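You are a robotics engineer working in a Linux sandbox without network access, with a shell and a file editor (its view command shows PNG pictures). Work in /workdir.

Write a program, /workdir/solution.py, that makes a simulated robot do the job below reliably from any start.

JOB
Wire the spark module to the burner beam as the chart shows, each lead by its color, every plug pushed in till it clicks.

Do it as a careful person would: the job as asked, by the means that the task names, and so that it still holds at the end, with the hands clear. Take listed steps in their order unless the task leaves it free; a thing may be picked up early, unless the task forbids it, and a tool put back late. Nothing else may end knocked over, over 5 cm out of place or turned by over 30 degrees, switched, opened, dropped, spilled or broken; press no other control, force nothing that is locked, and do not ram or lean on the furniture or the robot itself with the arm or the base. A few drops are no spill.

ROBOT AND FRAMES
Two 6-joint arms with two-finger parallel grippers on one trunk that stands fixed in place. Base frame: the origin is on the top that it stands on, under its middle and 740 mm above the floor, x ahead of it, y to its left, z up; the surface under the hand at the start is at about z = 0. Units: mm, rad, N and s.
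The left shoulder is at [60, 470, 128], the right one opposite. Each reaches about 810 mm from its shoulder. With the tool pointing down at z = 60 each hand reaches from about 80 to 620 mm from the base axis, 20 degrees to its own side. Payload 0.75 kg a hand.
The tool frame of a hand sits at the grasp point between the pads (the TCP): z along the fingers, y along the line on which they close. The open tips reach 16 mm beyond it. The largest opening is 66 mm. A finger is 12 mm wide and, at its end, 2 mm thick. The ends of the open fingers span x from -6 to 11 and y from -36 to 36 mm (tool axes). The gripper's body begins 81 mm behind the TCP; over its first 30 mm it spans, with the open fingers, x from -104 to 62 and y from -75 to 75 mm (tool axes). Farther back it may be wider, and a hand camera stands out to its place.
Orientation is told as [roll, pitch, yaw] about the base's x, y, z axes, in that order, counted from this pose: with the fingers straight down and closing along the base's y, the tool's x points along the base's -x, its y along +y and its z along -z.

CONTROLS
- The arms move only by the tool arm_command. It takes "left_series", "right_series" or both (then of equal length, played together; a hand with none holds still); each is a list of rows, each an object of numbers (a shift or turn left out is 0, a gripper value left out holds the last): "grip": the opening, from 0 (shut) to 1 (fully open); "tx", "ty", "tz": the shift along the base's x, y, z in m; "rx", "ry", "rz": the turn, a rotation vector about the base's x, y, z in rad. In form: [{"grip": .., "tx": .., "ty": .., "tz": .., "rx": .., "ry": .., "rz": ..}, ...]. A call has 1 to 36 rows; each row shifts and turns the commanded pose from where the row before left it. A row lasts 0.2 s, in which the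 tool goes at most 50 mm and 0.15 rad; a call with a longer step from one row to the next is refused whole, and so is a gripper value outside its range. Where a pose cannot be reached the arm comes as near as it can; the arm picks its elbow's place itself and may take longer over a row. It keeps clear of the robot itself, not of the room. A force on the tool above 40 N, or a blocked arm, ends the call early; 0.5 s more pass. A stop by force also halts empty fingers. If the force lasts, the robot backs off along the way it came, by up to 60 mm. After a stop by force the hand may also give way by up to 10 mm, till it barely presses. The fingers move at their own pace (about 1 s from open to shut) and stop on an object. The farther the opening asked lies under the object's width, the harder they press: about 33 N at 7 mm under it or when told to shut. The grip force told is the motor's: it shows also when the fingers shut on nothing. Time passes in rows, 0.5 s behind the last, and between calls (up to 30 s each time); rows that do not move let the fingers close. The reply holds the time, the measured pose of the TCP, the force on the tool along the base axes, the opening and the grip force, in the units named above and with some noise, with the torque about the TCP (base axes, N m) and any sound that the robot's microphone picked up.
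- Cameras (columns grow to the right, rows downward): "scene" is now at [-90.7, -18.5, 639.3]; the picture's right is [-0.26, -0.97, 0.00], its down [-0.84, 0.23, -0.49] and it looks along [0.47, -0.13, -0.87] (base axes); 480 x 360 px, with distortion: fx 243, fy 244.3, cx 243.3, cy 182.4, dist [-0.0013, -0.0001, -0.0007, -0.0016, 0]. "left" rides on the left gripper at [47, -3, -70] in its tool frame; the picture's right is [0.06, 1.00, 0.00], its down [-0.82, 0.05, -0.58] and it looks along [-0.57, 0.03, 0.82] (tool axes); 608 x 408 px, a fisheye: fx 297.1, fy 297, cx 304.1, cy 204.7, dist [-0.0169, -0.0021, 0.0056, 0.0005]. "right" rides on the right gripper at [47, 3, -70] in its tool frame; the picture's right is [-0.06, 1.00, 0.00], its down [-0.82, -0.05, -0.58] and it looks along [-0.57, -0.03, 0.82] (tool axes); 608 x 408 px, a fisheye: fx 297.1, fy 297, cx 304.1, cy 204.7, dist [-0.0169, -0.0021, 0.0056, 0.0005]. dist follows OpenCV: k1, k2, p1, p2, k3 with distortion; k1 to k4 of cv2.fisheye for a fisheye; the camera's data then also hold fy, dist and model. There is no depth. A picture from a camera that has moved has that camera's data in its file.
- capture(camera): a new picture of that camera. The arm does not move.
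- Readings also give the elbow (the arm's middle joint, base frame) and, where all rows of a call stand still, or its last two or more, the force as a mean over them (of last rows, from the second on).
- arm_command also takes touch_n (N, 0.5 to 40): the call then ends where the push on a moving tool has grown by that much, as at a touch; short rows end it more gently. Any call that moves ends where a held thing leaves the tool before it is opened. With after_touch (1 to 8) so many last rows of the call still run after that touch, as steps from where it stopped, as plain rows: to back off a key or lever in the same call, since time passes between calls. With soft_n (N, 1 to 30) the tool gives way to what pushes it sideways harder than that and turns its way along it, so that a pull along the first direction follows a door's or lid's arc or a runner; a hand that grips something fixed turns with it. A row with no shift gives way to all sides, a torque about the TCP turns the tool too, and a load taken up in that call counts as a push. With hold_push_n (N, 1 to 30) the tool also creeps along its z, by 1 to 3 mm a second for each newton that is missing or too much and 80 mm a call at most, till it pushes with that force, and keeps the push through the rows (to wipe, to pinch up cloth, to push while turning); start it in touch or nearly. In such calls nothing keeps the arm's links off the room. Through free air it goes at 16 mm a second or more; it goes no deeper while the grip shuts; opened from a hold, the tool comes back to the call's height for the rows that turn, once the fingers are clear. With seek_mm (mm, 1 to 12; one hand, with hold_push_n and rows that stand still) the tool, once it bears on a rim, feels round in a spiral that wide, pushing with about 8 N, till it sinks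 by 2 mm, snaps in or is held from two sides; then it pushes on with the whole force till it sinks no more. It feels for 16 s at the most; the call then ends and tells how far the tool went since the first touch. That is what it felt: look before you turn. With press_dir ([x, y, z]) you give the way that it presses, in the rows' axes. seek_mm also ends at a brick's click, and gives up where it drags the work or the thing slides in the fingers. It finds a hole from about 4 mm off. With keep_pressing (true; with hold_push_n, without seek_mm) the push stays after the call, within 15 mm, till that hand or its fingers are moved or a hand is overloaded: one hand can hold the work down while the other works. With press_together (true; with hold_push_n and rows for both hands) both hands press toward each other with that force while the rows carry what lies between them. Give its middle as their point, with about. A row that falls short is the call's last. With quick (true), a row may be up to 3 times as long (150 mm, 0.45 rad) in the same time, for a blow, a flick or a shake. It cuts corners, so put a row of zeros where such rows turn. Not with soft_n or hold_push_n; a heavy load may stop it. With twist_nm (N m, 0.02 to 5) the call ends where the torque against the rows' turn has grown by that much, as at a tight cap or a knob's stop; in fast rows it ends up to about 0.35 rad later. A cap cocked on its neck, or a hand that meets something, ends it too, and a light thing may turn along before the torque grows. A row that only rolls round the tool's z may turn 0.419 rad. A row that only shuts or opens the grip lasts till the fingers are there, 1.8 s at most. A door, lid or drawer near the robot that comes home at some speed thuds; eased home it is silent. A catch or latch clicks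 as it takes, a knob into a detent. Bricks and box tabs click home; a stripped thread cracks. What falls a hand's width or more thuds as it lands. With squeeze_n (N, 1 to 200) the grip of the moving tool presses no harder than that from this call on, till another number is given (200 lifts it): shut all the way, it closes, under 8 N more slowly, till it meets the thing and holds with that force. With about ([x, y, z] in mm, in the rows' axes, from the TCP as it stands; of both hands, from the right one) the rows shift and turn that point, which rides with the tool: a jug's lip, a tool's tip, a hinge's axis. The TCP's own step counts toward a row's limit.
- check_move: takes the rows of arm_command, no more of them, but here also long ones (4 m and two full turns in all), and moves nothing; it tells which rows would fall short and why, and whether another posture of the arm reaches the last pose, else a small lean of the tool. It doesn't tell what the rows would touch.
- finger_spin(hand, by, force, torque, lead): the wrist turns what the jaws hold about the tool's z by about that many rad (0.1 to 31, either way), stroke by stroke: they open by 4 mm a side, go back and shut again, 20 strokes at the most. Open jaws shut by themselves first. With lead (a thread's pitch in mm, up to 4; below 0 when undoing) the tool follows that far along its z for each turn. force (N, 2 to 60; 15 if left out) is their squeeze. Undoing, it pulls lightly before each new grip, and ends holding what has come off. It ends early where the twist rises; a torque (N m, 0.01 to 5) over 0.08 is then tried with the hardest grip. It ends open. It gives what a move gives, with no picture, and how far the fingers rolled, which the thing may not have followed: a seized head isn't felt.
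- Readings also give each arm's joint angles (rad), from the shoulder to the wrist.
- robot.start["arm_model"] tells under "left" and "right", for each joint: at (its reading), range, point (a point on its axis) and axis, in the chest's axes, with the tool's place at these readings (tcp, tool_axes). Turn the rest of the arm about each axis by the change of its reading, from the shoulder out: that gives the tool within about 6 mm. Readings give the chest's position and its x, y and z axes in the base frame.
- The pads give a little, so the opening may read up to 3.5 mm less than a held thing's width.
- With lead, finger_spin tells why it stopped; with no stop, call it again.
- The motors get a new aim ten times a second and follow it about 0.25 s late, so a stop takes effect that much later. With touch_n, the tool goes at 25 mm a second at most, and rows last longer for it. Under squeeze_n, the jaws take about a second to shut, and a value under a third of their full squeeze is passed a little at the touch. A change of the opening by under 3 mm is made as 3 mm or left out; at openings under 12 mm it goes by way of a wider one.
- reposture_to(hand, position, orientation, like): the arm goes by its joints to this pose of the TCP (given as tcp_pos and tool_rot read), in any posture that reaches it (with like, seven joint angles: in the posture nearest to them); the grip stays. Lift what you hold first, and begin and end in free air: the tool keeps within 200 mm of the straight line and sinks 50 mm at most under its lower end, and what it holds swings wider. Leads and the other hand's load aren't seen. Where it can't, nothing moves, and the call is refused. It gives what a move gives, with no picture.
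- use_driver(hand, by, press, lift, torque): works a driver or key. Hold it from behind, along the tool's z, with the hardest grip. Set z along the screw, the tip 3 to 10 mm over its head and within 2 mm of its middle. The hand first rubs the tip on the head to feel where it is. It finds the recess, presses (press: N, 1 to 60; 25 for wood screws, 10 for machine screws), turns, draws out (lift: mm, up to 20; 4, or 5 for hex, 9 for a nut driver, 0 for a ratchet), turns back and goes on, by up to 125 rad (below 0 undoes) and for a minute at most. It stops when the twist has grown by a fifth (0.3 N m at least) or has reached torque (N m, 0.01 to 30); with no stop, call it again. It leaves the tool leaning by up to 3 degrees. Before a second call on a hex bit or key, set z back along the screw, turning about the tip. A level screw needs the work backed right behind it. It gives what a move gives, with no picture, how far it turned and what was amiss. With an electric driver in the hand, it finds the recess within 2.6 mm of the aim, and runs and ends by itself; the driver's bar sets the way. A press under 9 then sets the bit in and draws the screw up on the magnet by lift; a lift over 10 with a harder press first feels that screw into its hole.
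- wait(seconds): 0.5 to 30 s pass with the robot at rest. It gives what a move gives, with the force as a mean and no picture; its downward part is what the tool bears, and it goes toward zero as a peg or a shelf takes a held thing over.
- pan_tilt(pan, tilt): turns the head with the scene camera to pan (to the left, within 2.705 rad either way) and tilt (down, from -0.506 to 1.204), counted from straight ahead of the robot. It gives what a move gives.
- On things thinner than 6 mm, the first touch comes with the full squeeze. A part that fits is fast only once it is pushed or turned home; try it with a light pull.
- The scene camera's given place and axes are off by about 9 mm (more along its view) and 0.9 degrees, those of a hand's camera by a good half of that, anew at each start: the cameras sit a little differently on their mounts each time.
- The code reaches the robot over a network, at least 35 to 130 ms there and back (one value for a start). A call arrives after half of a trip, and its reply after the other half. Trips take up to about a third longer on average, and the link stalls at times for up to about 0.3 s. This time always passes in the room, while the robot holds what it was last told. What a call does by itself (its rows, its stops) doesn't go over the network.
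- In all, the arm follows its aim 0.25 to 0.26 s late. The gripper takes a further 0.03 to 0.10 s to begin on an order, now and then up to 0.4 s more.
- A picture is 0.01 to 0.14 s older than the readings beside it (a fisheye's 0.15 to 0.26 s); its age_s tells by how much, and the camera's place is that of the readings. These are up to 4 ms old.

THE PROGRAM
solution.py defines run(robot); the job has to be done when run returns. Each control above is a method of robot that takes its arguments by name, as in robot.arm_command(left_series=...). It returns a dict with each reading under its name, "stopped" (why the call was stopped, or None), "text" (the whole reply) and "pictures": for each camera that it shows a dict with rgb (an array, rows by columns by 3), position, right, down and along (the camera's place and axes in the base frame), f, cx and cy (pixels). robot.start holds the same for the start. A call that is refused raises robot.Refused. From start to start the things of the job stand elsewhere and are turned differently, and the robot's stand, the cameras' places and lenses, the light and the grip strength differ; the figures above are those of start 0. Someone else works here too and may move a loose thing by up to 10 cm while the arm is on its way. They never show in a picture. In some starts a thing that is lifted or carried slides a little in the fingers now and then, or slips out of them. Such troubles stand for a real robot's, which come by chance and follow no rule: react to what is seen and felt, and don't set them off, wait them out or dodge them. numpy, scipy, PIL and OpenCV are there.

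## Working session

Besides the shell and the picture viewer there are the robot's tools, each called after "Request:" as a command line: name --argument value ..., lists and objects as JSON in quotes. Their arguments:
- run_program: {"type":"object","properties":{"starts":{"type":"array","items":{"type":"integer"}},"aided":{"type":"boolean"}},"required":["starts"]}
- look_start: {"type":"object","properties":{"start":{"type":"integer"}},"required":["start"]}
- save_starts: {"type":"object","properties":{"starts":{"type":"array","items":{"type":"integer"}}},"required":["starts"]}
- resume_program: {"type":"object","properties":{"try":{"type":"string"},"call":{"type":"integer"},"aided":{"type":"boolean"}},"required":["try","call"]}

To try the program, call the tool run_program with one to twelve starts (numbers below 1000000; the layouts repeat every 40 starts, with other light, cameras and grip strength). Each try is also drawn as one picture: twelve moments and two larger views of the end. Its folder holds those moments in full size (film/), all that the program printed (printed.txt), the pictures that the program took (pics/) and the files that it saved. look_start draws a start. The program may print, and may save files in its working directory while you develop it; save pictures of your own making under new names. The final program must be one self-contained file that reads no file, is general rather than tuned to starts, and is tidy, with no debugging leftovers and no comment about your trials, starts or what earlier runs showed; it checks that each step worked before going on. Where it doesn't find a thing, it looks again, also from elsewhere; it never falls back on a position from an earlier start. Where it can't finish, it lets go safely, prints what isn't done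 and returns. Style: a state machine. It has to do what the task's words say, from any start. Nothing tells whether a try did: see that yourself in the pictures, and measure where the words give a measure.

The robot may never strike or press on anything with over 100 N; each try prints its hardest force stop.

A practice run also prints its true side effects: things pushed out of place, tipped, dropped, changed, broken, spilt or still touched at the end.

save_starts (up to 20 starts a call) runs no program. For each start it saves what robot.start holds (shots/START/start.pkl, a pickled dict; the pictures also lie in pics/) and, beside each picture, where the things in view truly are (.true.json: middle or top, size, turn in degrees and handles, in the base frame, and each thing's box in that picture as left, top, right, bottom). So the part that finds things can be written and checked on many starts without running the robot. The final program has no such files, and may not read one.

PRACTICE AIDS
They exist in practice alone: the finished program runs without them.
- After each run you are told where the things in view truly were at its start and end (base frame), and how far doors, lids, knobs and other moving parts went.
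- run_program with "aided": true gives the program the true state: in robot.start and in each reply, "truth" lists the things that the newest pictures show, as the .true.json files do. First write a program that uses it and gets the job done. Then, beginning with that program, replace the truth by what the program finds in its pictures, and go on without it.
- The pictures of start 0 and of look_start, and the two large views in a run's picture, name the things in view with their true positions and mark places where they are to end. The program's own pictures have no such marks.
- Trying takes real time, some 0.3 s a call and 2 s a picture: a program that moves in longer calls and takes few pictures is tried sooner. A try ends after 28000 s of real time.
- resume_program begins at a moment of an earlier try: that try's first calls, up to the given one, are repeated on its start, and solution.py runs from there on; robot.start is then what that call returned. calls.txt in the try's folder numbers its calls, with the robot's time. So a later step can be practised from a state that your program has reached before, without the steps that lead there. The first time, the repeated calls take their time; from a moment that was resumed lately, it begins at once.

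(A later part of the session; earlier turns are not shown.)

```bash
cd /workdir; sed -n 1,420p src/p5_job.py
```

```text
# ---------------------------------------------------------------- the job

State = Enum('State', 'FIND_BEAM CALIBRATE READ_CHART CHOOSE LOCATE PLAN UNCOVER REACH GRASP LAY_DOWN '
                      'ALIGN PUSH RELEASE CHECK INSPECT RECOVER FINISH')
Grip = namedtuple('Grip', 'arm pitch flipped')
End = namedtuple('End', 'plug socket other side')
Errand = namedtuple('Errand', 'grip plug target socket')

GRIP_ALONG, GRIP_DEPTH = 2.5, BARREL_RADIUS - 0.7
HELD_WIDTHS = (9.0, 14.0)
STANCES = [(pitch, False) for pitch in (0, 0.3, 0.4, 0.5, 0.6, 0.7)] + [(0, True), (0.3, True)]
SEARCH_SPOTS = [np.array([x, y, 0.0]) for x in (-70, -200, -320) for y in (-440, -220, 0, 220, 440)]
LYING_DOUBT = (4, 4, 2.5, 0.15, 0.08)
HELD_DOUBT = (1.5, 0.5, 0.4, 0.02, 0.06)
SEATED_DOUBT = (6, 0.6, 0.6, 0.02, 0.02)
PROBES = np.array([[0, 0, 0], [0, 0, 0], [0, 0, 1.3], [0, 0, -1.3], [0, 1.3, 0], [0, -1.3, 0], [0, 0, 2.5], [0, 0, -2.5]])
PUSH_FORCES = (11.0, 17.0, 23.0)
ERRANDS_PER_LEAD = 24
CABLE_GRASP = grasp_pose(0.2, 0, CABLE_RADIUS)


def grip_pose(grip, along=GRIP_ALONG):
    return grasp_pose(grip.pitch, along, GRIP_DEPTH, grip.flipped)


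def cheapest(options, what):
    """The choice out of (cost, choice) pairs that costs least."""
    cost, choice = min(options, key=lambda option: option[0], default=(np.inf, None))
    if cost == np.inf:
        raise Trouble(f'there is no {what}')
    return choice


def raised(pose, height):
    return shifted(pose, height * UP)


def levelled(pose, most=0.0):
    """The pose with its rise held to the most that is given."""
    rise = np.arcsin(pose[2, 0])
    return pose @ frame(axes=turn(LEFT * (rise - np.clip(rise, -most, most))))


class Job:
    """The state machine: each state is a method that does its step, checks it and names the next state."""

    def __init__(self, robot):
        self.robot = robot
        self.arms = [Arm(robot, side) for side in SIDES]
        self.grips = [Grip(arm, pitch, flipped) for arm in self.arms for pitch, flipped in STANCES]
        self.arm = None
        self.chart = {}
        self.seated, self.unchecked, self.inspected = set(), [], False
        self.sightings = {colour: [] for colour in COLOURS}
        self.attempts = Counter()
        self.colour = self.errand = self.plug = None
        self.held = self.first_hold = self.reference = None
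        self.probe = self.fumbles = 0

    def run(self):
        state = State.FIND_BEAM
        while state:
            self.attempts[state] += 1
            try:
                state = getattr(self, state.name.lower())()
            except (Trouble, self.robot.Refused) as trouble:
                print(f'{state.name}: {trouble}')
                state = State.RECOVER

    # ------------------------------------------------------------ shared steps

    def park(self, arm):
        arm.fly(arm.station(310, 390, 230))

    def use(self, arm):
        """Make this the working arm; the other one gets out of its way."""
        if self.arm not in (None, arm):
            self.park(self.arm)
        self.arm = arm

    def look_from(self, poses):
        """A view from the easiest of the hand poses, the earlier ones and the working arm preferred."""
        options = [(arm.effort([pose]) + 0.15 * rank + 0.35 * (arm is not self.arm), arm, pose)
                   for rank, pose in enumerate(poses) for arm in self.arms]
        cost, arm, pose = min(options, key=lambda option: option[0])
        if cost == np.inf:
            return None
        self.use(arm)
        arm.fly(pose, opening=FULL_OPENING)
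        return arm.look(self.seated)

    def overlook(self, spot, height=180.0):
        """A view from above that shows the table round the spot."""
        def pose(pitch, aside):
            back = (height + 70) * np.tan(pitch + 0.3) - 47 * np.cos(pitch) - 70 * np.sin(pitch)
            return frame([min(spot[0] - back, -65), spot[1] + aside, height], hand_axes(pitch=pitch))

        return self.look_from([pose(pitch, aside) for pitch in (0, -0.3) for aside in (0, 70, -70)])

    def open_sockets(self, colour):
        return [socket for socket in self.chart[colour] if socket not in self.seated]

    def holding(self):
        return self.held is not None and HELD_WIDTHS[0] < self.arm.opening < HELD_WIDTHS[1]

    def efforts(self, plug, grips):
        """For each grip that can hold a plug in this pose, how awkward that is."""
        costs = {}
        for grip in grips:
            pose = plug @ grip_pose(grip)
            cost = grip.arm.effort([pose, shifted(pose, [-25, 0, 50])], self.seated)
            if cost < np.inf:
                costs[grip] = cost ** 2 + abs(grip.pitch - 0.5) + 0.5 * grip.flipped
        return costs

    # ------------------------------------------------------------ getting to know the place

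    def find_beam(self):
        place = None if self.attempts[State.RECOVER] else find_button(View(self.robot.start['pictures']['scene']))
        for pan, tilt in ((0.0, 1.0), (0.4, 0.9), (-0.4, 0.9), (0.0, 0.6)):
            if place is None:
                for arm in self.arms:
                    self.park(arm)
                self.robot.pan_tilt(pan=pan, tilt=tilt)
                place = find_button(View(self.robot.capture(camera='scene')['pictures']['scene']))
        if place is None:
            print('The spark module is nowhere to be seen.')
            return State.FINISH
        for arm in self.arms:
            arm.locator = Locator(arm.chain, place - BUTTON)
            self.park(arm)
        return State.CALIBRATE

    def calibrate(self):
        """Each hand learns how its camera sits and where the sockets are, and takes note of the plugs."""
        seen = {colour: [] for colour in COLOURS}
        for arm in self.arms:
            self.use(arm)
            self.find_mount(arm)
            good = 0
            for x, y, z, pitch in ((-170, 130, 190, 0.3), (-120, 200, 115, 0.45), (-130, 110, 115, 0.2),
                                   (-260, 130, 180, 0.0), (-220, 300, 180, 0.0), (-130, 300, 180, 0.0)):
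                pose = frame([x, y * arm.sign, z], hand_axes(pitch=pitch))
                if arm.effort([pose]) < np.inf:
                    arm.fly(pose, opening=FULL_OPENING)
                    view = arm.look()
                    good += len(view.marks) >= 5
                    for colour in COLOURS if good and z > 150 else ():
                        seen[colour] = merged(seen[colour] + find_plugs(view, colour), 22)
            if not good:
                raise Trouble(f'the {arm.side} camera does not make out the sockets')
        self.sightings = {colour: [pose for quality, pose in seen[colour][:2] if quality > 0.65] for colour in COLOURS}
        return State.READ_CHART

    def find_mount(self, arm):
        fits = []
        for x, out in ((230, 250), (230, 150), (280, 450)):
            arm.fly(arm.station(x, out, 120, -0.1), opening=FULL_OPENING)
            views, widths = [], []
            for opening in (FULL_OPENING, 28.0):
                arm.grip(opening)
                views.append(arm.picture())
                widths.append(arm.opening)
            fits.append(fit_mount(arm.side, views, widths))
            if fits[-1][1] > 0.75:
                break
        arm.locator.mount = max(fits, key=lambda fit: fit[1])[0]

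    def read_chart(self):
        for x, z, pitch in ((-210, 165, 0.5), (-240, 185, 0.5), (-190, 210, 0.55), (-270, 160, 0.6), (-230, 230, 0.4)):
            view = self.look_from([frame([x, y, z], hand_axes(np.arctan2(-y, CHART_MIDDLE[0] - x), pitch))
                                   for y in (0, 50, -50)])
            self.chart = view and read_chart(view) or {}
            if self.chart:
                return State.CHOOSE
        raise Trouble('the chart cannot be read')

    # ------------------------------------------------------------ choosing what to move

    def choose(self):
        """Leads that lie in the middle and span far come first, so that few cables cover loose plugs."""
        def rank(colour):
            span = abs(self.chart[colour][0].place[1] - self.chart[colour][1].place[1])
            aside = abs(np.mean([plug[1, 3] for plug in self.sightings[colour]] or [500]))
            return self.attempts[colour] // 8, colour != self.colour, aside - span

        if self.unchecked:
            return State.CHECK
        waiting = [colour for colour in self.chart
                   if self.open_sockets(colour) and self.attempts[colour] < ERRANDS_PER_LEAD]
        if not waiting:
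            return State.INSPECT
        colour = min(waiting, key=rank)
        if colour != self.colour:
            self.colour, self.fumbles = colour, 0
        self.attempts[self.colour] += 1
        return State.LOCATE

    def locate(self):
        wanted = len(self.open_sockets(self.colour))
        hints = self.sightings[self.colour]
        places = [plug[:3, 3] for plug in hints]
        middle = np.mean(places or [socket.place for socket in self.chart[self.colour]], 0)
        spots = [middle] + places * (len(places) > 1) + sorted(SEARCH_SPOTS, key=lambda spot: np.linalg.norm(spot - middle))
        found = []
        for view in filter(None, map(self.overlook, spots)):
            found = merged(found + [(quality + 0.2 * any(distance(pose, hint) < 15 for hint in hints), pose)
                                    for quality, pose in find_plugs(view, self.colour)], 22)
            if sum(quality > 0.75 for quality, _ in found) >= wanted:
                break
        self.sightings[self.colour] = [pose for _, pose in found[:wanted]]
        if not found:
            self.attempts[self.colour] += 5
            raise Trouble(f'no loose {self.colour} plug is to be seen')
        return State.PLAN

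    def ends(self):
        """The lead's loose ends with their sockets, so paired and ordered that its cable does not cross itself."""
        plugs = [levelled(plug) for plug in self.sightings[self.colour]]
        sockets = sorted(self.chart[self.colour], key=lambda socket: -socket.place[1])
        if len(plugs) == 1:
            socket = min(self.open_sockets(self.colour), key=lambda socket: distance(plugs[0], home(socket)))
            other = sockets[socket == sockets[0]]
            return [End(plugs[0], socket, home(other), np.sign(socket.place[1] - other.place[1]))]
        forward = plugs[0][:3, 0] + plugs[1][:3, 0] + 0.5 * AHEAD
        left, right = sorted(plugs, key=lambda plug: -np.cross(forward, plug[:3, 3])[2])
        ends = [End(left, sockets[0], right, 1), End(right, sockets[1], left, -1)]
        return sorted(ends, key=lambda end: end.side * (end.other[1, 3] - end.socket.place[1]))

    def plan(self):
        """Plug the next end in if one arm can take it there; otherwise lay it where the other arm can."""
        ends = self.ends()
        end = ends[self.fumbles // 4 % len(ends)]
        taking, putting = self.efforts(end.plug, self.grips), self.ways_in(end.socket)
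        self.plug = end.plug
        if not taking or self.fumbles % 4 == 2:
            return State.UNCOVER
        direct = [(taking[grip] + cost, Errand(grip, end.plug, target, end.socket))
                  for grip, (cost, target) in putting.items() if grip in taking]
        self.errand = cheapest(direct or self.relays(end, taking, putting), 'spot to hand the plug over')
        return State.REACH

    def ways_in(self, socket):
        """For each grip that can push a plug into the socket, the effort and the plug's pose, rolled to suit."""
        ways, grips = {}, [grip for grip in self.grips if grip.pitch and not grip.flipped]
        for roll in (0, 0.25, -0.25):
            target = home(socket) @ frame(axes=turn(AHEAD * roll))
            for grip, cost in self.efforts(target, grips).items():
                if cost + abs(roll) < ways.get(grip, (np.inf,))[0]:
                    ways[grip] = (cost + abs(roll), target)
        return ways

    def relays(self, end, taking, putting):
        """Errands that lay the plug on a free spot from where it can be plugged in, however its cable turns it."""
        middle = self.arm.station(0, 0, 0)[1, 3]
        view = self.overlook(np.array([-200, middle + np.clip(end.plug[1, 3] - middle, -60, 60), 0]))
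        if view is None:
            return []
        taken = view.colours.foreign(self.colour) | ~view.colours.table | (view.open == 0)
        bulk = carry(end.other, -150 * AHEAD)

        def awkwardness(spot):
            away = spot[:3, 3] - bulk
            return (8 * share_of(view, taken, spot, (-30, 25), (-20, 20), [2])
                    + 4 * share_of(view, taken, spot, (-60, 45), (-45, 45), [2])
                    + distance(spot, end.plug) / 300 + 0.3 * abs(yaw_of(spot))
                    + 0.4 * abs(wrap(yaw_of(spot) - np.arctan2(away[1], away[0])))
                    + max(70 - end.side * (spot[1, 3] - end.other[1, 3]), 0) / 70)

        spots = [lying((x, middle + y), yaw) for x in range(-290, -60, 20) for y in range(-200, 201, 20)
                 for yaw in (0, 0.6, -0.6, 1.3, -1.3)]
        putters = sorted(putting, key=lambda grip: putting[grip][0])[:3]
        takers = sorted(taking, key=taking.get)[:3]
        options = []
        for cost, spot in sorted(((awkwardness(spot), spot) for spot in spots), key=lambda option: option[0]):
            if distance(spot, end.plug) > 40 and distance(spot, end.other) < LEAD_REACH and len(options) < 60:
                onward = [self.efforts(spot @ frame(axes=turn(UP * swing)), putters) for swing in (-0.45, 0.45)]
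                if all(onward):
                    cost += max(min(efforts.values()) for efforts in onward)
                    options += [(cost + taking[grip] + effort, Errand(grip, end.plug, spot, None))
                                for grip, effort in self.efforts(spot, takers).items()]
        return options

    # ------------------------------------------------------------ picking up and laying down

    def uncover(self):
        """Draw a plug out by its own cable from under whatever keeps the fingers off it."""
        self.fumbles += 1
        view = self.overlook(carry(self.plug, -40 * AHEAD), 130.0)
        plug = view and refit_plug(view, self.colour, self.plug, LYING_DOUBT, (9, 9))
        if plug is None:
            raise Trouble(f'the {self.colour} plug is not to be made out')
        foreign = view.colours.foreign(self.colour)
        taken = foreign | ~view.colours.table | (view.open == 0)
        holds = [(arm.effort([spot @ CABLE_GRASP], self.seated) + step / 15 + 0.2 * (arm is not self.arm)
                  + 20 * share_of(view, foreign, spot, (-10, 10), (-15, 15), [0]), (arm, spot))
                 for step, spot in enumerate(trace_cable(view, self.colour, plug)) if spot is not None and step
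                 for arm in self.arms]
        arm, spot = cheapest(holds, f'hold on the {self.colour} cable')
        pose = spot @ CABLE_GRASP
        shifts = [-length * heading(yaw_of(plug) + aside) for length in (50, 75, 100) for aside in np.linspace(-1.2, 1.2, 7)]
        shift = cheapest([(arm.effort([shifted(pose, shift)], self.seated) + np.linalg.norm(shift) / 300
                           + 10 * share_of(view, taken, shifted(plug, shift), (-25, 25), (-22, 22), [-4]), shift)
                          for shift in shifts], f'room for the {self.colour} plug')
        self.use(arm)
        arm.fly(raised(pose, 40), opening=24.0)
        arm.move(pose, pace=12)
        arm.grip(0)
        if not 0.8 < arm.opening < 6:
            raise Trouble(f'the fingers have missed the {self.colour} cable')
        drawn = shifted(pose, 6 * UP - 35 * plug[:3, 0])
        arm.move(drawn, raised(shifted(pose, 0.8 * shift), 25), raised(shifted(pose, shift), 3), pace=12)
        arm.grip(24.0)
        arm.move(raised(arm.pose, 60))
        self.note_move(plug, shifted(plug, shift))
        return State.CHOOSE

    def note_move(self, old, new=None):
        kept = [plug for plug in self.sightings[self.colour] if distance(plug, old) > 25]
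        self.sightings[self.colour] = kept + [new] * (new is not None)

    def reach(self):
        """Bring the open fingers down round the plug, looking again at each step."""
        grip, plug = self.errand.grip, self.errand.plug
        arm = grip.arm
        self.fumbles, self.inspected = self.fumbles + 1, False
        self.use(arm)
        arm.fly(raised(plug @ grip_pose(grip), 55), opening=44.0)
        view = arm.look(self.seated)
        near = [pose for _, pose in find_plugs(view, self.colour)
                if distance(pose, plug) < 25 and abs(wrap(yaw_of(pose) - yaw_of(plug))) < 0.5]
        self.plug = near[0] if near else refit_plug(view, self.colour, plug, LYING_DOUBT, (9, 9))
        if self.plug is None:
            raise Trouble(f'the {self.colour} plug is no longer where it was')
        places = self.finger_places(view)
        if not places:
            return State.UNCOVER
        along, opening = places[(self.fumbles - 1) % 2 % len(places)]
        grasp = grip_pose(grip, along)
        for height in (17, 0, 6, 0, 6, 0):
            arm.move(raised(levelled(self.plug, 0.25) @ grasp, height), pace=12, opening=opening)
            plug = refit_plug(arm.look(self.seated), self.colour, self.plug, LYING_DOUBT, (6, 6))
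            self.plug = self.plug if plug is None else plug
            miss = difference(grasp, inv(levelled(self.plug, 0.25)) @ arm.pose)[0]
            if not height and -4 < miss[0] < 2 and abs(miss[1]) < opening / 2 - 7.5 and miss[2] < 2.5:
                return State.GRASP
        raise Trouble(f'the fingers do not get down round the {self.colour} plug')

    def finger_places(self, view):
        """Where along the barrel no cable lies over it, the least crowded first, each with an opening."""
        plug = levelled(self.plug, 0.25)
        clutter = view.colours.any & ~plug_patch(view, self.plug, 1.5)
        places = []
        for along in (GRIP_ALONG, -1.5, -5.5):
            pads = along - 6, along + 8
            if share_of(view, view.colours.foreign(self.colour), plug, pads, (-4, 4), [5]) < 0.15:
                cost, opening = min((sum(share_of(view, clutter, plug, pads, (7 * side, (opening / 2 + 4) * side), [-4, 2])
                                         for side in (1, -1)) + (27 - opening) / 150, opening) for opening in (27.0, 21.0))
                places.append((cost + (GRIP_ALONG - along) / 80, along, opening))
        return [place[1:] for place in sorted(places)]

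    def grasp(self):
        arm = self.arm
        between = inv(arm.pose) @ self.plug
        forward = unit(between[:3, 0] * [1, 0, 1])
        across = LEFT * np.sign(between[1, 1])
        self.held = frame(between[:3, 3] * [1, 0, 1], np.c_[forward, across, np.cross(forward, across)])
        self.first_hold = self.reference = self.held
        self.probe = 0
        if arm.force[2] > 13:
            arm.move(raised(arm.pose, 0.3))
        arm.grip(0)
        if not self.holding():
            self.held = None
            raise Trouble(f'the fingers have not closed on the {self.colour} plug alone')
        self.fumbles = 0
        self.note_move(self.plug)
        if self.errand.socket in self.seated:
            self.seated.remove(self.errand.socket)
            return State.PUSH
        return State.ALIGN if self.errand.socket else State.LAY_DOWN

    def check_hold(self):
        """Look where the plug sits in the fingers by now."""
        arm = self.arm
        if not self.holding():
            raise Trouble(f'the {self.colour} plug has slipped out of the fingers')
        view = arm.look(self.seated, self.held)
        plug = refit_plug(view, self.colour, arm.pose @ self.reference, HELD_DOUBT, (9, 0), (0, -0.2, 0.2))
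        if plug is not None:
            self.held = inv(arm.pose) @ plug
        elif self.probe > 2:
            raise Trouble(f'the {self.colour} plug is not to be made out in the fingers')
        shift, rotation = difference(self.reference, self.held)
        if np.linalg.norm(shift) > 1.5 or np.linalg.norm(rotation) > 0.08:
            self.reference = self.held
        return view

    def set_down(self, spot):
        arm = self.arm
        pose = spot @ inv(self.held)
        self.sightings[self.colour].append(spot)
        arm.fly(raised(pose, 45))
        arm.move(raised(pose, 1.5), pace=12)
        arm.grip(24.0)
        self.held = None
        arm.move(raised(pose, 50), pace=15)

    def lay_down(self):
        self.set_down(self.errand.target)
        return State.CHOOSE

    # ------------------------------------------------------------ plugging in

    def pin_offset(self):
        """Where the pin's tip is, counted from the mouth of its socket."""
        return carry(self.arm.pose @ self.held, PIN_TIP) - self.errand.socket.place
```

```bash
cd /workdir; sed -n 420,570p src/p5_job.py; cat dev/debug.py dev/brief.sh dev/ed.py
```

```text
    def pin_at(self, depth):
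        """The hand's pose that puts the pin's tip so deep into the socket, or before it if negative."""
        return shifted(self.errand.target, (depth - PIN_LENGTH) * AHEAD + PROBES[self.probe]) @ inv(self.held)

    def align(self):
        """Bring the pin up to its hole; the last stretch always runs forward, so that friction acts alike."""
        arm = self.arm
        if not self.probe:
            arm.fly(raised(self.pin_at(-40), 6))
            self.check_hold()
        guided = self.probe
        for depth in (-14, -4, -4, -14, -4, -4)[bool(self.probe):]:
            shift, rotation = difference(self.first_hold, self.held)
            if np.linalg.norm(shift) > 7 or np.linalg.norm(rotation) > 0.25:
                raise Trouble(f'the {self.colour} plug has shifted too far in the fingers')
            run_up = [self.pin_at(depth - 7)] * int(self.pin_offset()[0] > depth - 4)
            arm.move(*run_up, self.pin_at(depth), pace=8)
            guided = self.check_hold().marks or guided
            if guided and depth > -5 and np.linalg.norm((self.pin_offset() - PROBES[self.probe])[1:]) < 1.6:
                return State.PUSH
        raise Trouble(f'the {self.colour} plug does not line up with its socket')

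    def push(self):
        """Push in short steps; push harder only once the pin has gone into the hole."""
        arm = self.arm
        forces, depth, eye = list(PUSH_FORCES), max(self.pin_offset()[0], -1), (arm.pose @ arm.locator.mount)[:3, 3]
        for step in range(14):
            try:
                arm.move(self.pin_at(depth + 2), pace=3, push=forces[0])
            except Trouble:
                if not arm.clicked:
                    raise
            if arm.clicked:
                return State.RELEASE
            before, depth = depth, self.pin_offset()[0]
            if step and depth < before + (0.7 if depth < 7 else 1.5):
                if depth < 7 or len(forces) < len(PUSH_FORCES):
                    self.check_hold()
                    depth = self.pin_offset()[0]
                forces.pop(0)
                if depth < 4.5 or not forces:
                    break
        if depth > PIN_LENGTH - 2:
            return State.RELEASE
        if depth < 4.5:
            sight = unit(carry(arm.pose @ self.held, PIN_TIP) - eye)
            shift = -0.6 * np.clip(depth - 0.5, -3, 3) * sight / sight[0]
            self.held = self.reference = shifted(self.held, arm.pose[:3, :3].T @ shift)
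        arm.move(shifted(arm.pose, -(max(depth, 0) + 9) * AHEAD), pace=6)
        self.probe += 1
        if self.probe == len(PROBES):
            raise Trouble(f'the {self.colour} plug does not go in')
        self.check_hold()
        return State.ALIGN

    def release(self):
        arm, socket = self.arm, self.errand.socket
        arm.move(arm.pose)
        arm.grip(23.0)
        self.held = None
        arm.move(shifted(arm.pose, [-4, 0, 22]), shifted(arm.pose, [-15, 0, 45]), pace=12)
        self.seated.add(socket)
        self.unchecked.append(socket)
        return State.CHECK

    def check(self):
        """Look whether a plug is home; take hold again of one that stands out of its socket."""
        socket = self.unchecked.pop()
        colour = next(colour for colour, sockets in self.chart.items() if socket in sockets)
        gap = self.protrusion(socket, colour)
        if gap < 2.2:
            return State.CHOOSE
        self.colour = colour
        self.attempts[socket] += 1
        if gap == np.inf or self.attempts[socket] > 4:
            self.seated.remove(socket)
            self.attempts[colour] += ERRANDS_PER_LEAD * (gap < np.inf)
            raise Trouble(f'the {colour} plug is not home in {socket.part} socket {socket.label}')
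        self.errand = cheapest([(cost, Errand(grip, shifted(target, -gap * AHEAD), target, socket))
                                for grip, (cost, target) in self.ways_in(socket).items()], 'way to the socket')
        return State.REACH

    def protrusion(self, socket, colour):
        """How far a socket's plug is seen to stand out from home; infinite if the hole is empty."""
        for height, pitches in ((50, (0.4, 0.6)), (80, (0.25, 0.5))):
            view = self.look_from([raised(home(socket) @ grasp_pose(pitch, -20, GRIP_DEPTH), height) for pitch in pitches])
            plug = view and refit_plug(view, colour, home(socket), SEATED_DOUBT, (12, 1.5))
            if view and match(view, HOLES[socket], 2.5)[0] > 0.8:
                return np.inf
            if plug is not None:
                return home(socket)[0, 3] - plug[0, 3]
        return 0.0

    # ------------------------------------------------------------ ending and setbacks

    def inspect(self):
        """Look once more at every plug, since later work may have pulled on it."""
        if self.inspected:
            return State.FINISH
        self.inspected = True
        self.unchecked = sorted(self.seated, key=lambda socket: self.arm.sign * socket.place[1])
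        return State.CHOOSE

    def recover(self):
        """Lay down what the hand holds, open it and rise; then take the job up again."""
        if self.attempts[State.RECOVER] > (60 if self.chart else 3):
            return State.FINISH
        self.let_go()
        return State.CHOOSE if self.chart else State.FIND_BEAM

    def let_go(self):
        arm = self.arm
        if arm is None:
            return
        if self.held is not None:
            plug = arm.pose @ self.held
            spot = lying((min(plug[0, 3], -130), plug[1, 3]), yaw_of(plug))
            if self.holding():
                arm.move(shifted(arm.pose, -max(plug[0, 3] + 50, 0) * AHEAD), pace=8)
                self.set_down(spot)
                return
            self.sightings[self.colour].append(spot)
            self.held = None
        arm.grip(max(arm.opening, 24.0))
        arm.move(raised(arm.pose, max(80 - arm.pose[2, 3], 0)), pace=15)

    def finish(self):
        if self.attempts[State.FINISH] < 4:
            self.let_go()
            for arm in self.arms:
                self.park(arm)
        undone = [f'{colour} to {socket.part} socket {socket.label}'
                  for colour in self.chart for socket in self.open_sockets(colour)]
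        if not self.chart:
            print('Not done: no lead is wired, as the chart has not been read.')
        elif undone:
            print('Not done: ' + ', '.join(undone) + '.')
        else:
            print('All leads are plugged in as the chart shows.')


def run(robot):
    Job(robot).run()


# ================================================================ development wrapper
import pickle as _pk, time as _tm, traceback as _tb
np.set_printoptions(precision=1, suppress=True, linewidth=220)
_LOG = []; _SNAP = {}; _G = {'n': 0, 'pic': 0, 'truth': None, 'job': None, 't0': _tm.time(), 'sim': 0}
_OUT = open('trace.txt', 'w')
def _p(*a):
    print(*a, file=_OUT, flush=True)
class _Robot:
    def __init__(s, r): s.r = r; s.start = r.start; s.Refused = r.Refused
    def __getattr__(s, k):
        f = getattr(s.r, k)
        def g(**kw):
            rep = f(**kw); _G['n'] += 1; _G['rep'] = rep
            _G['sim'] = rep.get('time_s', _G['sim'])
            if rep.get('pictures'):
                _G['pic'] += 1; _G['truth'] = rep.get('truth')
                _G['raw'] = {c: {a: b for a, b in p.items() if a != 'rgb'} for c, p in rep['pictures'].items()}
            if rep.get('heard'): _p('     HEARD', rep['heard'])
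            if rep.get('stopped'): _p('     STOPPED', rep['stopped'])
            return rep
        return g
def _pose(T): return f"{T[:3,3]} y{np.degrees(yaw_of(T)):.1f} r{np.degrees(np.arcsin(T[2,0])):.1f}"
def _truth(colour):
    return ' '.join(f"T{t['centre']} y{t['yaw']+90:.0f} r{t['tilt']-90:.0f}" for t in (_G['truth'] or []) if t['name'] == colour + ' plug')
def _wrap(owner, name, after):
    f = getattr(owner, name) if not isinstance(owner, dict) else owner[name]
    def g(*a, **k):
        r = f(*a, **k); after(r, *a, **k); return r
    if isinstance(owner, dict): owner[name] = g
    else: setattr(owner, name, g)
def _moved(r, arm, *goals, **k):
    s, w = difference(goals[-1], arm.pose)
    _p(f"   #{_G['n']} {arm.side[0]} mv {goals[-1][:3,3]} err {s} rot {np.degrees(w)} F {arm.force} w {arm.opening} {k.get('push') or ''} st {arm.strain(arm.angles):.2f}")
_MOV = []
_move0 = Arm.move
def _move(arm, *goals, **k):
    d = dict(side=arm.side, start=arm.angles, way0=arm.lag.way.copy(), aim0=arm.aim, path=arm.route(goals, k.get('pace', 42.0)), k=k, state=_G.get('state'), work=arm.locator.parts()[1], w=arm.opening)
    _move0(arm, *goals, **k)
    d.update(n=_G['n'], end=arm.angles, way=arm.lag.way.copy(), aim=arm.aim, force=arm.force, torque=_G['rep'][arm.side + '_wrist_torque']); _MOV.append(d); _moved(None, arm, *goals, **k)
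Arm.move = _move
_wrap(Arm, 'grip', lambda r, arm, o: _p(f"   #{_G['n']} grip {o} -> {arm.opening} sq {arm.squeeze}"))
_look0 = Arm.look
def _look(arm, seated=(), held=None):
    b = arm.pose; t = _tm.process_time(); pre = (arm.locator.state.copy(), arm.locator.cover.copy()); v = _look0(arm, seated, held)
    _p(f"   #{_G['n']} pic{_G['pic']} {arm.side[0]} marks {len(v.marks)} jump {difference(b, arm.pose)[0]} cpu {_tm.process_time()-t:.1f}")
    _LOG.append(dict(n=_G['n'], pic=_G['pic'], side=arm.side, raw=_G['raw'][arm.side], pose=v.pose, mount=v.mount, opening=v.opening, marks=v.marks, seated=[tuple(s) for s in seated],
                     held=held, truth=_G['truth'], angles=arm.angles, pre=pre, work=arm.locator.parts()[1], fits=[], state=_G.get('state'), colour=_G['job'].colour))
    return v
Arm.look = _look
def _refit(r, view, colour, expected, *a):
    _LOG[-1]['fits'].append((colour, expected, r, a))
    _p('     refit', colour, 'NONE' if r is None else _pose(r) + f" d {(inv(expected) @ r)[:3,3]}", _truth(colour))
_wrap(globals(), 'refit_plug', _refit)
def _found(r, view, colour):
    for q, T in r: _LOG[-1]['fits'].append((colour, None, T, q))
    if _G.get('state') != 'calibrate': _p('     found', colour, [f"{q:.2f} " + _pose(T) for q, T in r], _truth(colour))
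_wrap(globals(), 'find_plugs', _found)
_wrap(globals(), 'fit_mount', lambda r, *a: _p('     mount', r[0][:3, 3], '%.2f' % r[1]))
_wrap(globals(), 'read_chart', lambda r, v: _p('     chart', r and {c: (a.label, b.label) for c, (a, b) in r.items()}))
_wrap(Job, 'check_hold', lambda r, j: _p('     pin', j.pin_offset() if j.errand.socket else '', 'held', j.held[:3, 3], 'vs first', *[x * k for x, k in zip(difference(j.first_hold, j.held), (1, 57.3))]))
_wrap(Job, 'protrusion', lambda r, j, s, c: _p('     gap', c, s[:2], '%.1f' % r))
def _state(name):
    f = getattr(Job, name)
    def g(job):
        _G['state'] = name
        _p(f"{name.upper()} {job.colour} #{_G['n']} sim {_G['sim']:.0f} real {_tm.time()-_G['t0']:.0f}")
        if name in ('choose', 'uncover', 'inspect'):
            _SNAP[_G['n'], name] = _pk.dumps(dict(n=_G['n'], arms=[{k: v for k, v in vars(a).items() if k not in ('robot', 'locator', 'chain', 'lag')} | {'lagv': {k: v for k, v in vars(a.lag).items() if k != 'chain'}} | {'loc': {k: v for k, v in vars(a.locator).items() if k != 'chain'}} for a in job.arms],
                          arm=job.arm.side, chart={c: [tuple(s) for s in p] for c, p in job.chart.items()}, seated=[tuple(s) for s in job.seated], sightings=job.sightings, colour=job.colour, plug=job.plug, state=name))
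        try: r = f(job)
        except Trouble as e: _p('  TROUBLE', e); raise
        if name == 'plan' and r == State.REACH:
            e = job.errand; _p('   errand', e.grip.arm.side, e.grip.pitch, e.grip.flipped, _pose(e.plug), '->', e.socket and e.socket[:2], _pose(e.target), 'roll %.2f' % e.target[2, 1])
        if name == 'calibrate':
            for c, s in job.sightings.items(): _p('   ', c, [_pose(T) for T in s])
            for a in job.arms: _p('   ', a.side, np.degrees(a.locator.state[:6]), a.locator.state[6:9], np.degrees(a.locator.state[9]))
        return r
    setattr(Job, name, g)
for _s in State: _state(_s.name.lower())
_LIMIT = None
def run(robot):
    job = _G['job'] = Job(_Robot(robot))
    try: job.run()
    except Exception: _tb.print_exc(); _p(_tb.format_exc())
    finally:
        _pk.dump(_LOG, open('log.pkl', 'wb')); _pk.dump(_SNAP, open('snaps.pkl', 'wb')); _pk.dump((_MOV, {k: v for k, v in robot.start.items() if k != 'pictures'}), open('moves.pkl', 'wb'))
        print('calls', _G['n'], 'pics', _G['pic'], 'sim', _G['sim'], 'real %.0f' % (_tm.time() - _G['t0']), ' '.join(f"{getattr(k, 'name', k)}:{v}" for k, v in job.attempts.items()))
#!/bin/bash
# brief.sh RUN: errands and troubles
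d=$(ls -d /workdir/runs/$(printf %03d ${1%%_*})_start${1##*_}); awk '/pic[0-9]+/{match($0,/pic[0-9]+/);p=substr($0,RSTART,RLENGTH)} /^CHOOSE|^INSPECT/{c=$3} /errand/{print c, p, $0} /TROUBLE|STOPPED|^UNCOVER|Traceback|Error/{print "      ", p, substr($0,1,110)} /HEARD/{print "      ",p,$0}' $d/trace.txt | sed 's/  */ /g; s/ r0.0//g' | cut -c1-170
def edit(path, *pairs):
    path='/workdir/src/'+[f for f in __import__('os').listdir('/workdir/src') if f.startswith(path)][0]
    s=open(path).read()
    for a,b in pairs:
        assert s.count(a)==1,(path,a,s.count(a))
        s=s.replace(a,b)
    open(path,'w').write(s)
def between(path,a,b,new):
    path='/workdir/src/'+[f for f in __import__('os').listdir('/workdir/src') if f.startswith(path)][0]
    s=open(path).read();i=s.index(a);j=s.index(b,i);open(path,'w').write(s[:i]+new+s[j:])
```

```bash
cd /workdir; cat src/p3_leads.py
```

```text
# ---------------------------------------------------------------- leads and plugs

def lying(place, yaw):
    return frame([place[0], place[1], BARREL_RADIUS], turn(UP * yaw))


def yaw_of(pose):
    return np.arctan2(pose[1, 0], pose[0, 0])


def front_of_beam(points, margin=0.0):
    """Which points lie on the robot's side of the module and the beam."""
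    x, y = points[..., 0], np.abs(points[..., 1])
    limit = np.where(y < MODULE_HALF_WIDTH + margin, 0, np.where(y < BEAM_HALF_WIDTH + 25, MODULE_DEPTH, 150))
    return x < limit - margin


class Colours:
    """For each lead's colour, how strongly each pixel of a view shows it."""

    def __init__(self, view):
        self.ground = view.on_level(np.stack(np.indices(view.grey.shape)[::-1], -1), 0.0)
        self.table = ((view.open > 0) & front_of_beam(self.ground)
                      & (np.abs(self.ground[..., :2] - [-200, 0]) < [350, 650]).all(-1))
        rgb = cv2.GaussianBlur(view.rgb, (0, 0), 0.6)
        bare = self.table & (rgb.min(2) > 0.72 * rgb.max(2)) & (view.grey > 45)
        cast = np.median(rgb[bare], 0) if bare.sum() > 500 else np.full(3, 110, np.float32)
        level = cast.mean()
        hue, saturation, value = np.moveaxis(cv2.cvtColor(rgb * level / cast, cv2.COLOR_RGB2HSV), 2, 0)
        chroma, pale = saturation * value, (1 - saturation) * value
        small = np.where(bare, pale, level)[::4, ::4].astype(np.uint8)
        around = cv2.resize(cv2.medianBlur(small, 25), hue.shape[::-1]).astype(np.float32)
        self.field = {'white': pale / (0.6 * around + 1)}
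        self.mask = {'white': (pale > 1.22 * around) & (saturation < 0.25)}
        for colour, middle in HUES.items():
            off = np.abs((hue - middle + 180) % 360 - 180)
            self.field[colour] = chroma / level * np.clip((1.6 - off / (14 if middle < 90 else 30)) / 0.6, 0, 1)
            half = 0.4 * cv2.dilate(self.field[colour], np.ones((5, 5)))
            self.mask[colour] = (self.field[colour] > np.maximum(half, 0.25)) & (saturation > 0.33)
        self.rings = np.zeros(hue.shape, np.uint8)
        circle = (RING_RADIUS + 2) * np.array([np.cos(angle) * LEFT + np.sin(angle) * UP for angle in np.arange(0, 6.2, 0.3)])
        for socket in SOCKETS:
            if socket.part == 'beam' and (socket.place - view.eye) @ view.pose[:3, 2] > 20:
                cv2.fillPoly(self.rings, [np.int32(np.round(view.project(socket.place + circle)))], 1)
        for colour in RING_COLOURS:
            self.mask[colour] &= self.rings == 0
        self.in_shade = dict(self.mask, white=(pale > 0.65 * around) & (saturation < 0.25))
        self.any = np.any(list(self.mask.values()), 0) & self.table

    def foreign(self, colour):
        return np.any([mask for other, mask in self.mask.items() if other != colour], 0) & ~self.mask[colour]

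    def vague(self, colour):
        """Where a socket's ring could be mistaken for a plug of this colour."""
        return self.rings * (colour in RING_COLOURS) > 0


def plug_outline(pose, eye, sided=None):
    """Points on a plug's silhouette, the outline's direction there, and points inside behind them."""
    local = carry(inv(pose), eye)
    near = unit(local * [0, 1, 1])
    side = np.cross(AHEAD, near)
    sided = local[0] if sided is None else sided
    graze = np.arccos(min(BARREL_RADIUS / (local @ near), 1))
    rows = []
    for end, shares in ((1, np.linspace(-0.75, 0.75, 11)), (-1, np.array([-0.88, -0.75, -0.62, 0.62, 0.75, 0.88]))):
        angles = np.pi - shares * (np.pi - graze) if end * sided > BARREL_HALF else shares * graze
        rows += [(end * BARREL_HALF, BARREL_RADIUS, angle, 0) for angle in angles]
    for angle in (-graze, graze):
        rows += [(along, BARREL_RADIUS, angle, 1) for along in np.linspace(-11.5, 11.5, 8)]
    for angle in (-np.pi / 2, np.pi / 2):
        rows += [(along, radius, angle, 1) for along, radius in ((-21, 3.1), (-28, 2), (-32, 2), (-36, 2))]
    along, radius, angle, lengthwise = np.array(rows).T[:, :, None]
    spoke = np.cos(angle) * near + np.sin(angle) * side
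    directions = np.where(lengthwise, AHEAD, np.cross(AHEAD, spoke))
    cores = np.where(lengthwise, along, 0.5 * along) * AHEAD
    return carry(pose, along * AHEAD + radius * spoke), directions @ pose[:3, :3].T, carry(pose, cores)


FRONT, BARREL, TAIL = slice(0, 11), slice(0, 33), slice(33, 41)


def plug_contour(view, pose):
    """The silhouette's pixel places, its outward normals, and which points no finger hides."""
    points, directions, cores = plug_outline(pose, view.eye)
    pixels, normals = outward(view, points, directions)
    normals *= np.sign(((pixels - view.project(cores)) * normals).sum(1))[:, None]
    in_tool = carry(view.mount @ inv(view.pose), points)
    if np.linalg.norm(in_tool[0]) > 40:
        return pixels, normals, view.sees(pixels)
    sight = np.linspace(in_tool, 0.5 * (in_tool + view.mount[:3, 3]), 25)
    return pixels, normals, ~in_finger(sight, view.opening, 0.8).any(0)


def best_shift(view, colour, poses, reach):
    """Of the poses, each shifted by up to reach along and across, the one whose outline fits best."""
    field, vague = view.colours.field[colour], view.colours.vague(colour)
    shifts = np.mgrid[-reach[0]:reach[0] + 0.1:1.5, -reach[1]:reach[1] + 0.1:1.5, 0:1].reshape(3, -1).T
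    options = []
    for pose in poses:
        pixels, normals, _ = plug_contour(view, pose)
        pixels = pixels + (view.project(carry(pose, shifts)) - view.project(pose[:3, 3]))[:, None]
        gap = max(1.5, 1.3 / view.grain(pose[:3, 3])) * normals
        falls = np.clip(sample(field, pixels - gap) - sample(field, pixels + gap), -0.2, 0.7)
        scores = np.where(hits(vague, pixels), 0.15, falls).mean(1)
        options.append((scores.max(), pose @ frame(shifts[scores.argmax()])))
    return max(options, key=lambda option: option[0])[1]


def fit_plug(view, colour, expected, start, spread):
    """Fit a plug's pose to the edges of its colour; spread holds the doubts about the expected pose.

    Returns the pose and, for each outline point, whether it is in view and whether an edge bears it out.
    """
    def posed(state):
        return expected @ frame(state[:3], turn(UP * state[3]) @ turn(LEFT * state[4]))

    step = inv(expected) @ start
    inset = -0.12 if colour == 'white' else -0.35
    state = np.r_[step[:3, 3], yaw_of(step), -step[2, 0], 0]
    grain = view.grain(start[:3, 3])
    foreign, vague = view.colours.foreign(colour), view.colours.vague(colour)
    for reach in (2.0, 1.2, 0.8):
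        sided = carry(inv(posed(state)), view.eye)[0]
        pixels, normals, shown = plug_contour(view, posed(state))
        edges, falls = find_edges(view.colours.field[colour], pixels, normals, max(1.5, round(reach / grain)))
        shown &= ~(hits(foreign, pixels - max(1.5, 0.8 / grain) * normals) | hits(vague, pixels) | hits(vague, edges))
        weights = shown * np.clip(falls / 0.15 - 0.3, 0, 1) / 0.3
        weights[TAIL] *= min(0.3 * grain, 1)

        def misses(state):
            outline = view.project(plug_outline(posed(state), view.eye, sided)[0])
            return ((outline - edges) * normals).sum(1) + inset + state[5]

        state = estimate(np.zeros(6), np.diag([*spread, 0.08]) ** 2, lambda s: misses(s) * weights, state, 3)[0]
    return posed(state), shown, shown & (np.abs(misses(state)) < max(0.9, 0.6 / grain)) & (falls > 0.07)


def agreement(view, colour, fit, least):
    """How well a fit's outline and inside agree with the picture, if at least so many points should show."""
    pose, shown, borne = fit
    middle = view.project(pose[:3, 3])
    inside = middle + (plug_contour(view, pose)[0][BARREL] - middle) * np.array([0.3, 0.7])[:, None, None]
    clear = ~hits(view.colours.foreign(colour) | view.colours.vague(colour), inside)
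    masks = view.colours.in_shade if distance(pose, view.pose) < 160 else view.colours.mask
    filling = hits(masks[colour], inside)[clear].sum() / max(clear.sum(), 0.5 * clear.size)
    return borne[BARREL].sum() / max(shown[BARREL].sum(), least) * min(filling / 0.9, 1)


def find_plugs(view, colour):
    """The plugs of one colour that lie on the table in this view, as (quality, pose), the best first."""
    colours = view.colours
    mask = cv2.morphologyEx((colours.mask[colour] & colours.table).astype(np.uint8), cv2.MORPH_CLOSE, np.ones((2, 2)))
    crossed = cv2.dilate(colours.foreign(colour).astype(np.uint8), np.ones((3, 3)))
    mask |= cv2.morphologyEx(mask, cv2.MORPH_CLOSE, np.ones((9, 9))) & crossed
    grain = view.grain(colours.ground)
    thickness = cv2.distanceTransform(mask, cv2.DIST_L2, 5) * grain * (grain < 1.9)
    for plug in view.seated:
        thickness[plug_patch(view, plug, 1.5)] = 0
    plugs = []
    for _ in range(10):
        pixel = np.unravel_index(thickness.argmax(), thickness.shape)
        if thickness[pixel] < 3.6:
            break
        place = view.on_level(pixel[::-1], BARREL_RADIUS)
        start = best_shift(view, colour, [lying(place, yaw) for yaw in np.radians(np.arange(0, 360, 10))], (12, 3))
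        pose, _, borne = fit = fit_plug(view, colour, start, start, (4, 4, 2.5, 0.2, 0.08))
        quality = agreement(view, colour, fit, 26)
        thickness[np.linalg.norm(colours.ground - colours.ground[pixel], axis=-1) < 7] = 0
        if quality > 0.4 and borne[FRONT].mean() > 0.15:
            plugs.append((quality + 0.2 * borne[TAIL].mean(), pose))
            cv2.fillConvexPoly(thickness, cv2.convexHull(np.int32(plug_contour(view, pose)[0][BARREL])), 0)
    return merged(plugs, 11)


def merged(plugs, apart):
    """Of the (quality, pose) pairs that are not so far apart, only the best; the best first."""
    kept = []
    for quality, pose in sorted(plugs, key=lambda pair: -pair[0]):
        if all(distance(pose, other) > apart for _, other in kept):
            kept.append((quality, pose))
    return kept


def refit_plug(view, colour, expected, spread, reach, rises=(0,)):
    """Find a plug again close to where it is expected; None if the picture does not bear it out."""
    fit = fit_plug(view, colour, expected, expected, spread)
    quality = agreement(view, colour, fit, 9)
    if quality < 0.85:
        for rise in rises:
            start = best_shift(view, colour, [expected @ frame(axes=turn(LEFT * rise))], reach)
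            other = fit_plug(view, colour, expected, start, spread)
            if agreement(view, colour, other, 9) > quality + 0.05:
                fit, quality = other, agreement(view, colour, other, 9)
    return fit[0] if quality > 0.5 else None


def plug_patch(view, pose, margin):
    """The pixels that a plug covers with its pin and the start of its cable, widened by margin mm."""
    def rim(along, radius):
        angles = np.linspace(0, 2 * np.pi, 16)
        return np.c_[np.full(16, along), (radius + margin) * np.cos(angles), (radius + margin) * np.sin(angles)]

    patch = np.zeros(view.grey.shape, np.uint8)
    for rims in ([rim(BARREL_HALF + margin, BARREL_RADIUS), rim(-BARREL_HALF - margin, BARREL_RADIUS),
                  rim(BOOT_END - 15, CABLE_RADIUS)], [rim(BARREL_HALF, PIN_RADIUS), rim(PIN_TIP[0], PIN_RADIUS)]):
        hull = cv2.convexHull(np.int32(np.round(view.project(carry(pose, np.vstack(rims))))))
        cv2.fillConvexPoly(patch, hull, 1)
    return patch > 0


def share_of(view, mask, pose, lengthwise, sideways, heights):
    """The share of a box in the pose's frame, given by its ranges, whose picture lies in the mask."""
    points = np.stack(np.meshgrid(np.linspace(*lengthwise, 13), np.linspace(*sideways, 13), heights), -1)
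    return hits(mask, view.project(carry(pose, points))).mean()


def trace_cable(view, colour, plug):
    """Frames along a plug's cable, 5 mm apart, each with x toward the plug."""
    place, yaw = carry(plug, BOOT_END * AHEAD), yaw_of(plug)
    bends, course, gaps = np.linspace(-0.4, 0.4, 17), [], 0
    while len(course) < 26 and gaps < 4:
        place[2] = max(place[2] - 0.5, CABLE_RADIUS)
        probes = place - np.array([heading(yaw + bend) for bend in bends])[:, None] * np.arange(3, 16, 3)[:, None]
        pixels = view.project(probes)
        strength = np.minimum(sample(view.colours.field[colour], pixels), 2).mean(1)
        yaw += bends[(ndimage.gaussian_filter1d(strength, 1.5, mode='nearest') - 0.1 * np.abs(bends)).argmax()]
        place = place - 5 * heading(yaw)
        pixel = view.project(place[None])
        on_cable = view.sees(pixel)[0] and hits(view.colours.mask[colour], pixel)[0]
        gaps = 0 if on_cable else gaps + 1
        course.append(frame(place, turn(UP * yaw)) if on_cable else None)
    return course


# ---------------------------------------------------------------- the chart

def label_score(box, label):
    """How well a label fits the white lettering in a box of the chart."""
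    half_width, height = (28, 15.5) if len(label) > 1 else (14, 23)
    return max(cv2.matchTemplate(box, render(Drawing(label, share * height), (half_width, 13), 1.0, (1.2, 1.2)),
                                 cv2.TM_CCOEFF_NORMED).max() for share in (0.92, 1, 1.08))


def read_chart(view):
    """The two sockets for each colour as the chart shows them, or None if this view does not tell."""
    pixels = view.upright(CHART_MIDDLE, 260, 170, 1.0, CHART_LEAN)
    grey = sample(view.grey, pixels)
    down, across = np.abs(np.mgrid[-100:101, -42:43])
    pattern = np.float32((across > CHART_BOX[0]) | (np.abs(wrap(2 * np.pi * down / CHART_ROW_PITCH))
                                                    > 2 * np.pi * CHART_BOX[1] / CHART_ROW_PITCH))
    fits = cv2.matchTemplate(grey, pattern, cv2.TM_CCOEFF_NORMED)
    columns, ends = [], []
    for part, half in zip(('module', 'beam'), np.array_split(np.arange(fits.shape[1]), 2)):
        top, left = np.unravel_index(fits[:, half].argmax(), fits[:, half].shape)
        boxes = [(half[left] + 42, top + 100 + round(row * CHART_ROW_PITCH)) for row in range(-2, 3)]
        sockets = [socket for socket in SOCKETS if socket.part == part]
        scores = np.array([[label_score(grey[y - 17:y + 18, x - 33:x + 34], socket.label) for socket in sockets]
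                           for x, y in boxes])
        rows, picks = linear_sum_assignment(-scores)
        if scores[rows, picks].min() < 0.55:
            return None
        columns.append(np.array(boxes))
        ends.append([sockets[pick] for pick in picks])
    strengths = []
    for left, right in zip(*columns):
        line = np.linspace(left, right, 40)[7:-7, None] + [[0, below] for below in range(-2, 17)]
        strengths.append([np.median(np.ptp(sample(sample(view.colours.field[colour], pixels), line), axis=1))
                          for colour in HUES] + [0.2])
    rows, picks = linear_sum_assignment(strengths, maximize=True)
    if np.array(strengths)[rows, picks].min() < 0.2:
        return None
    return {COLOURS[pick]: pair for pick, pair in zip(picks, zip(*ends))}
```

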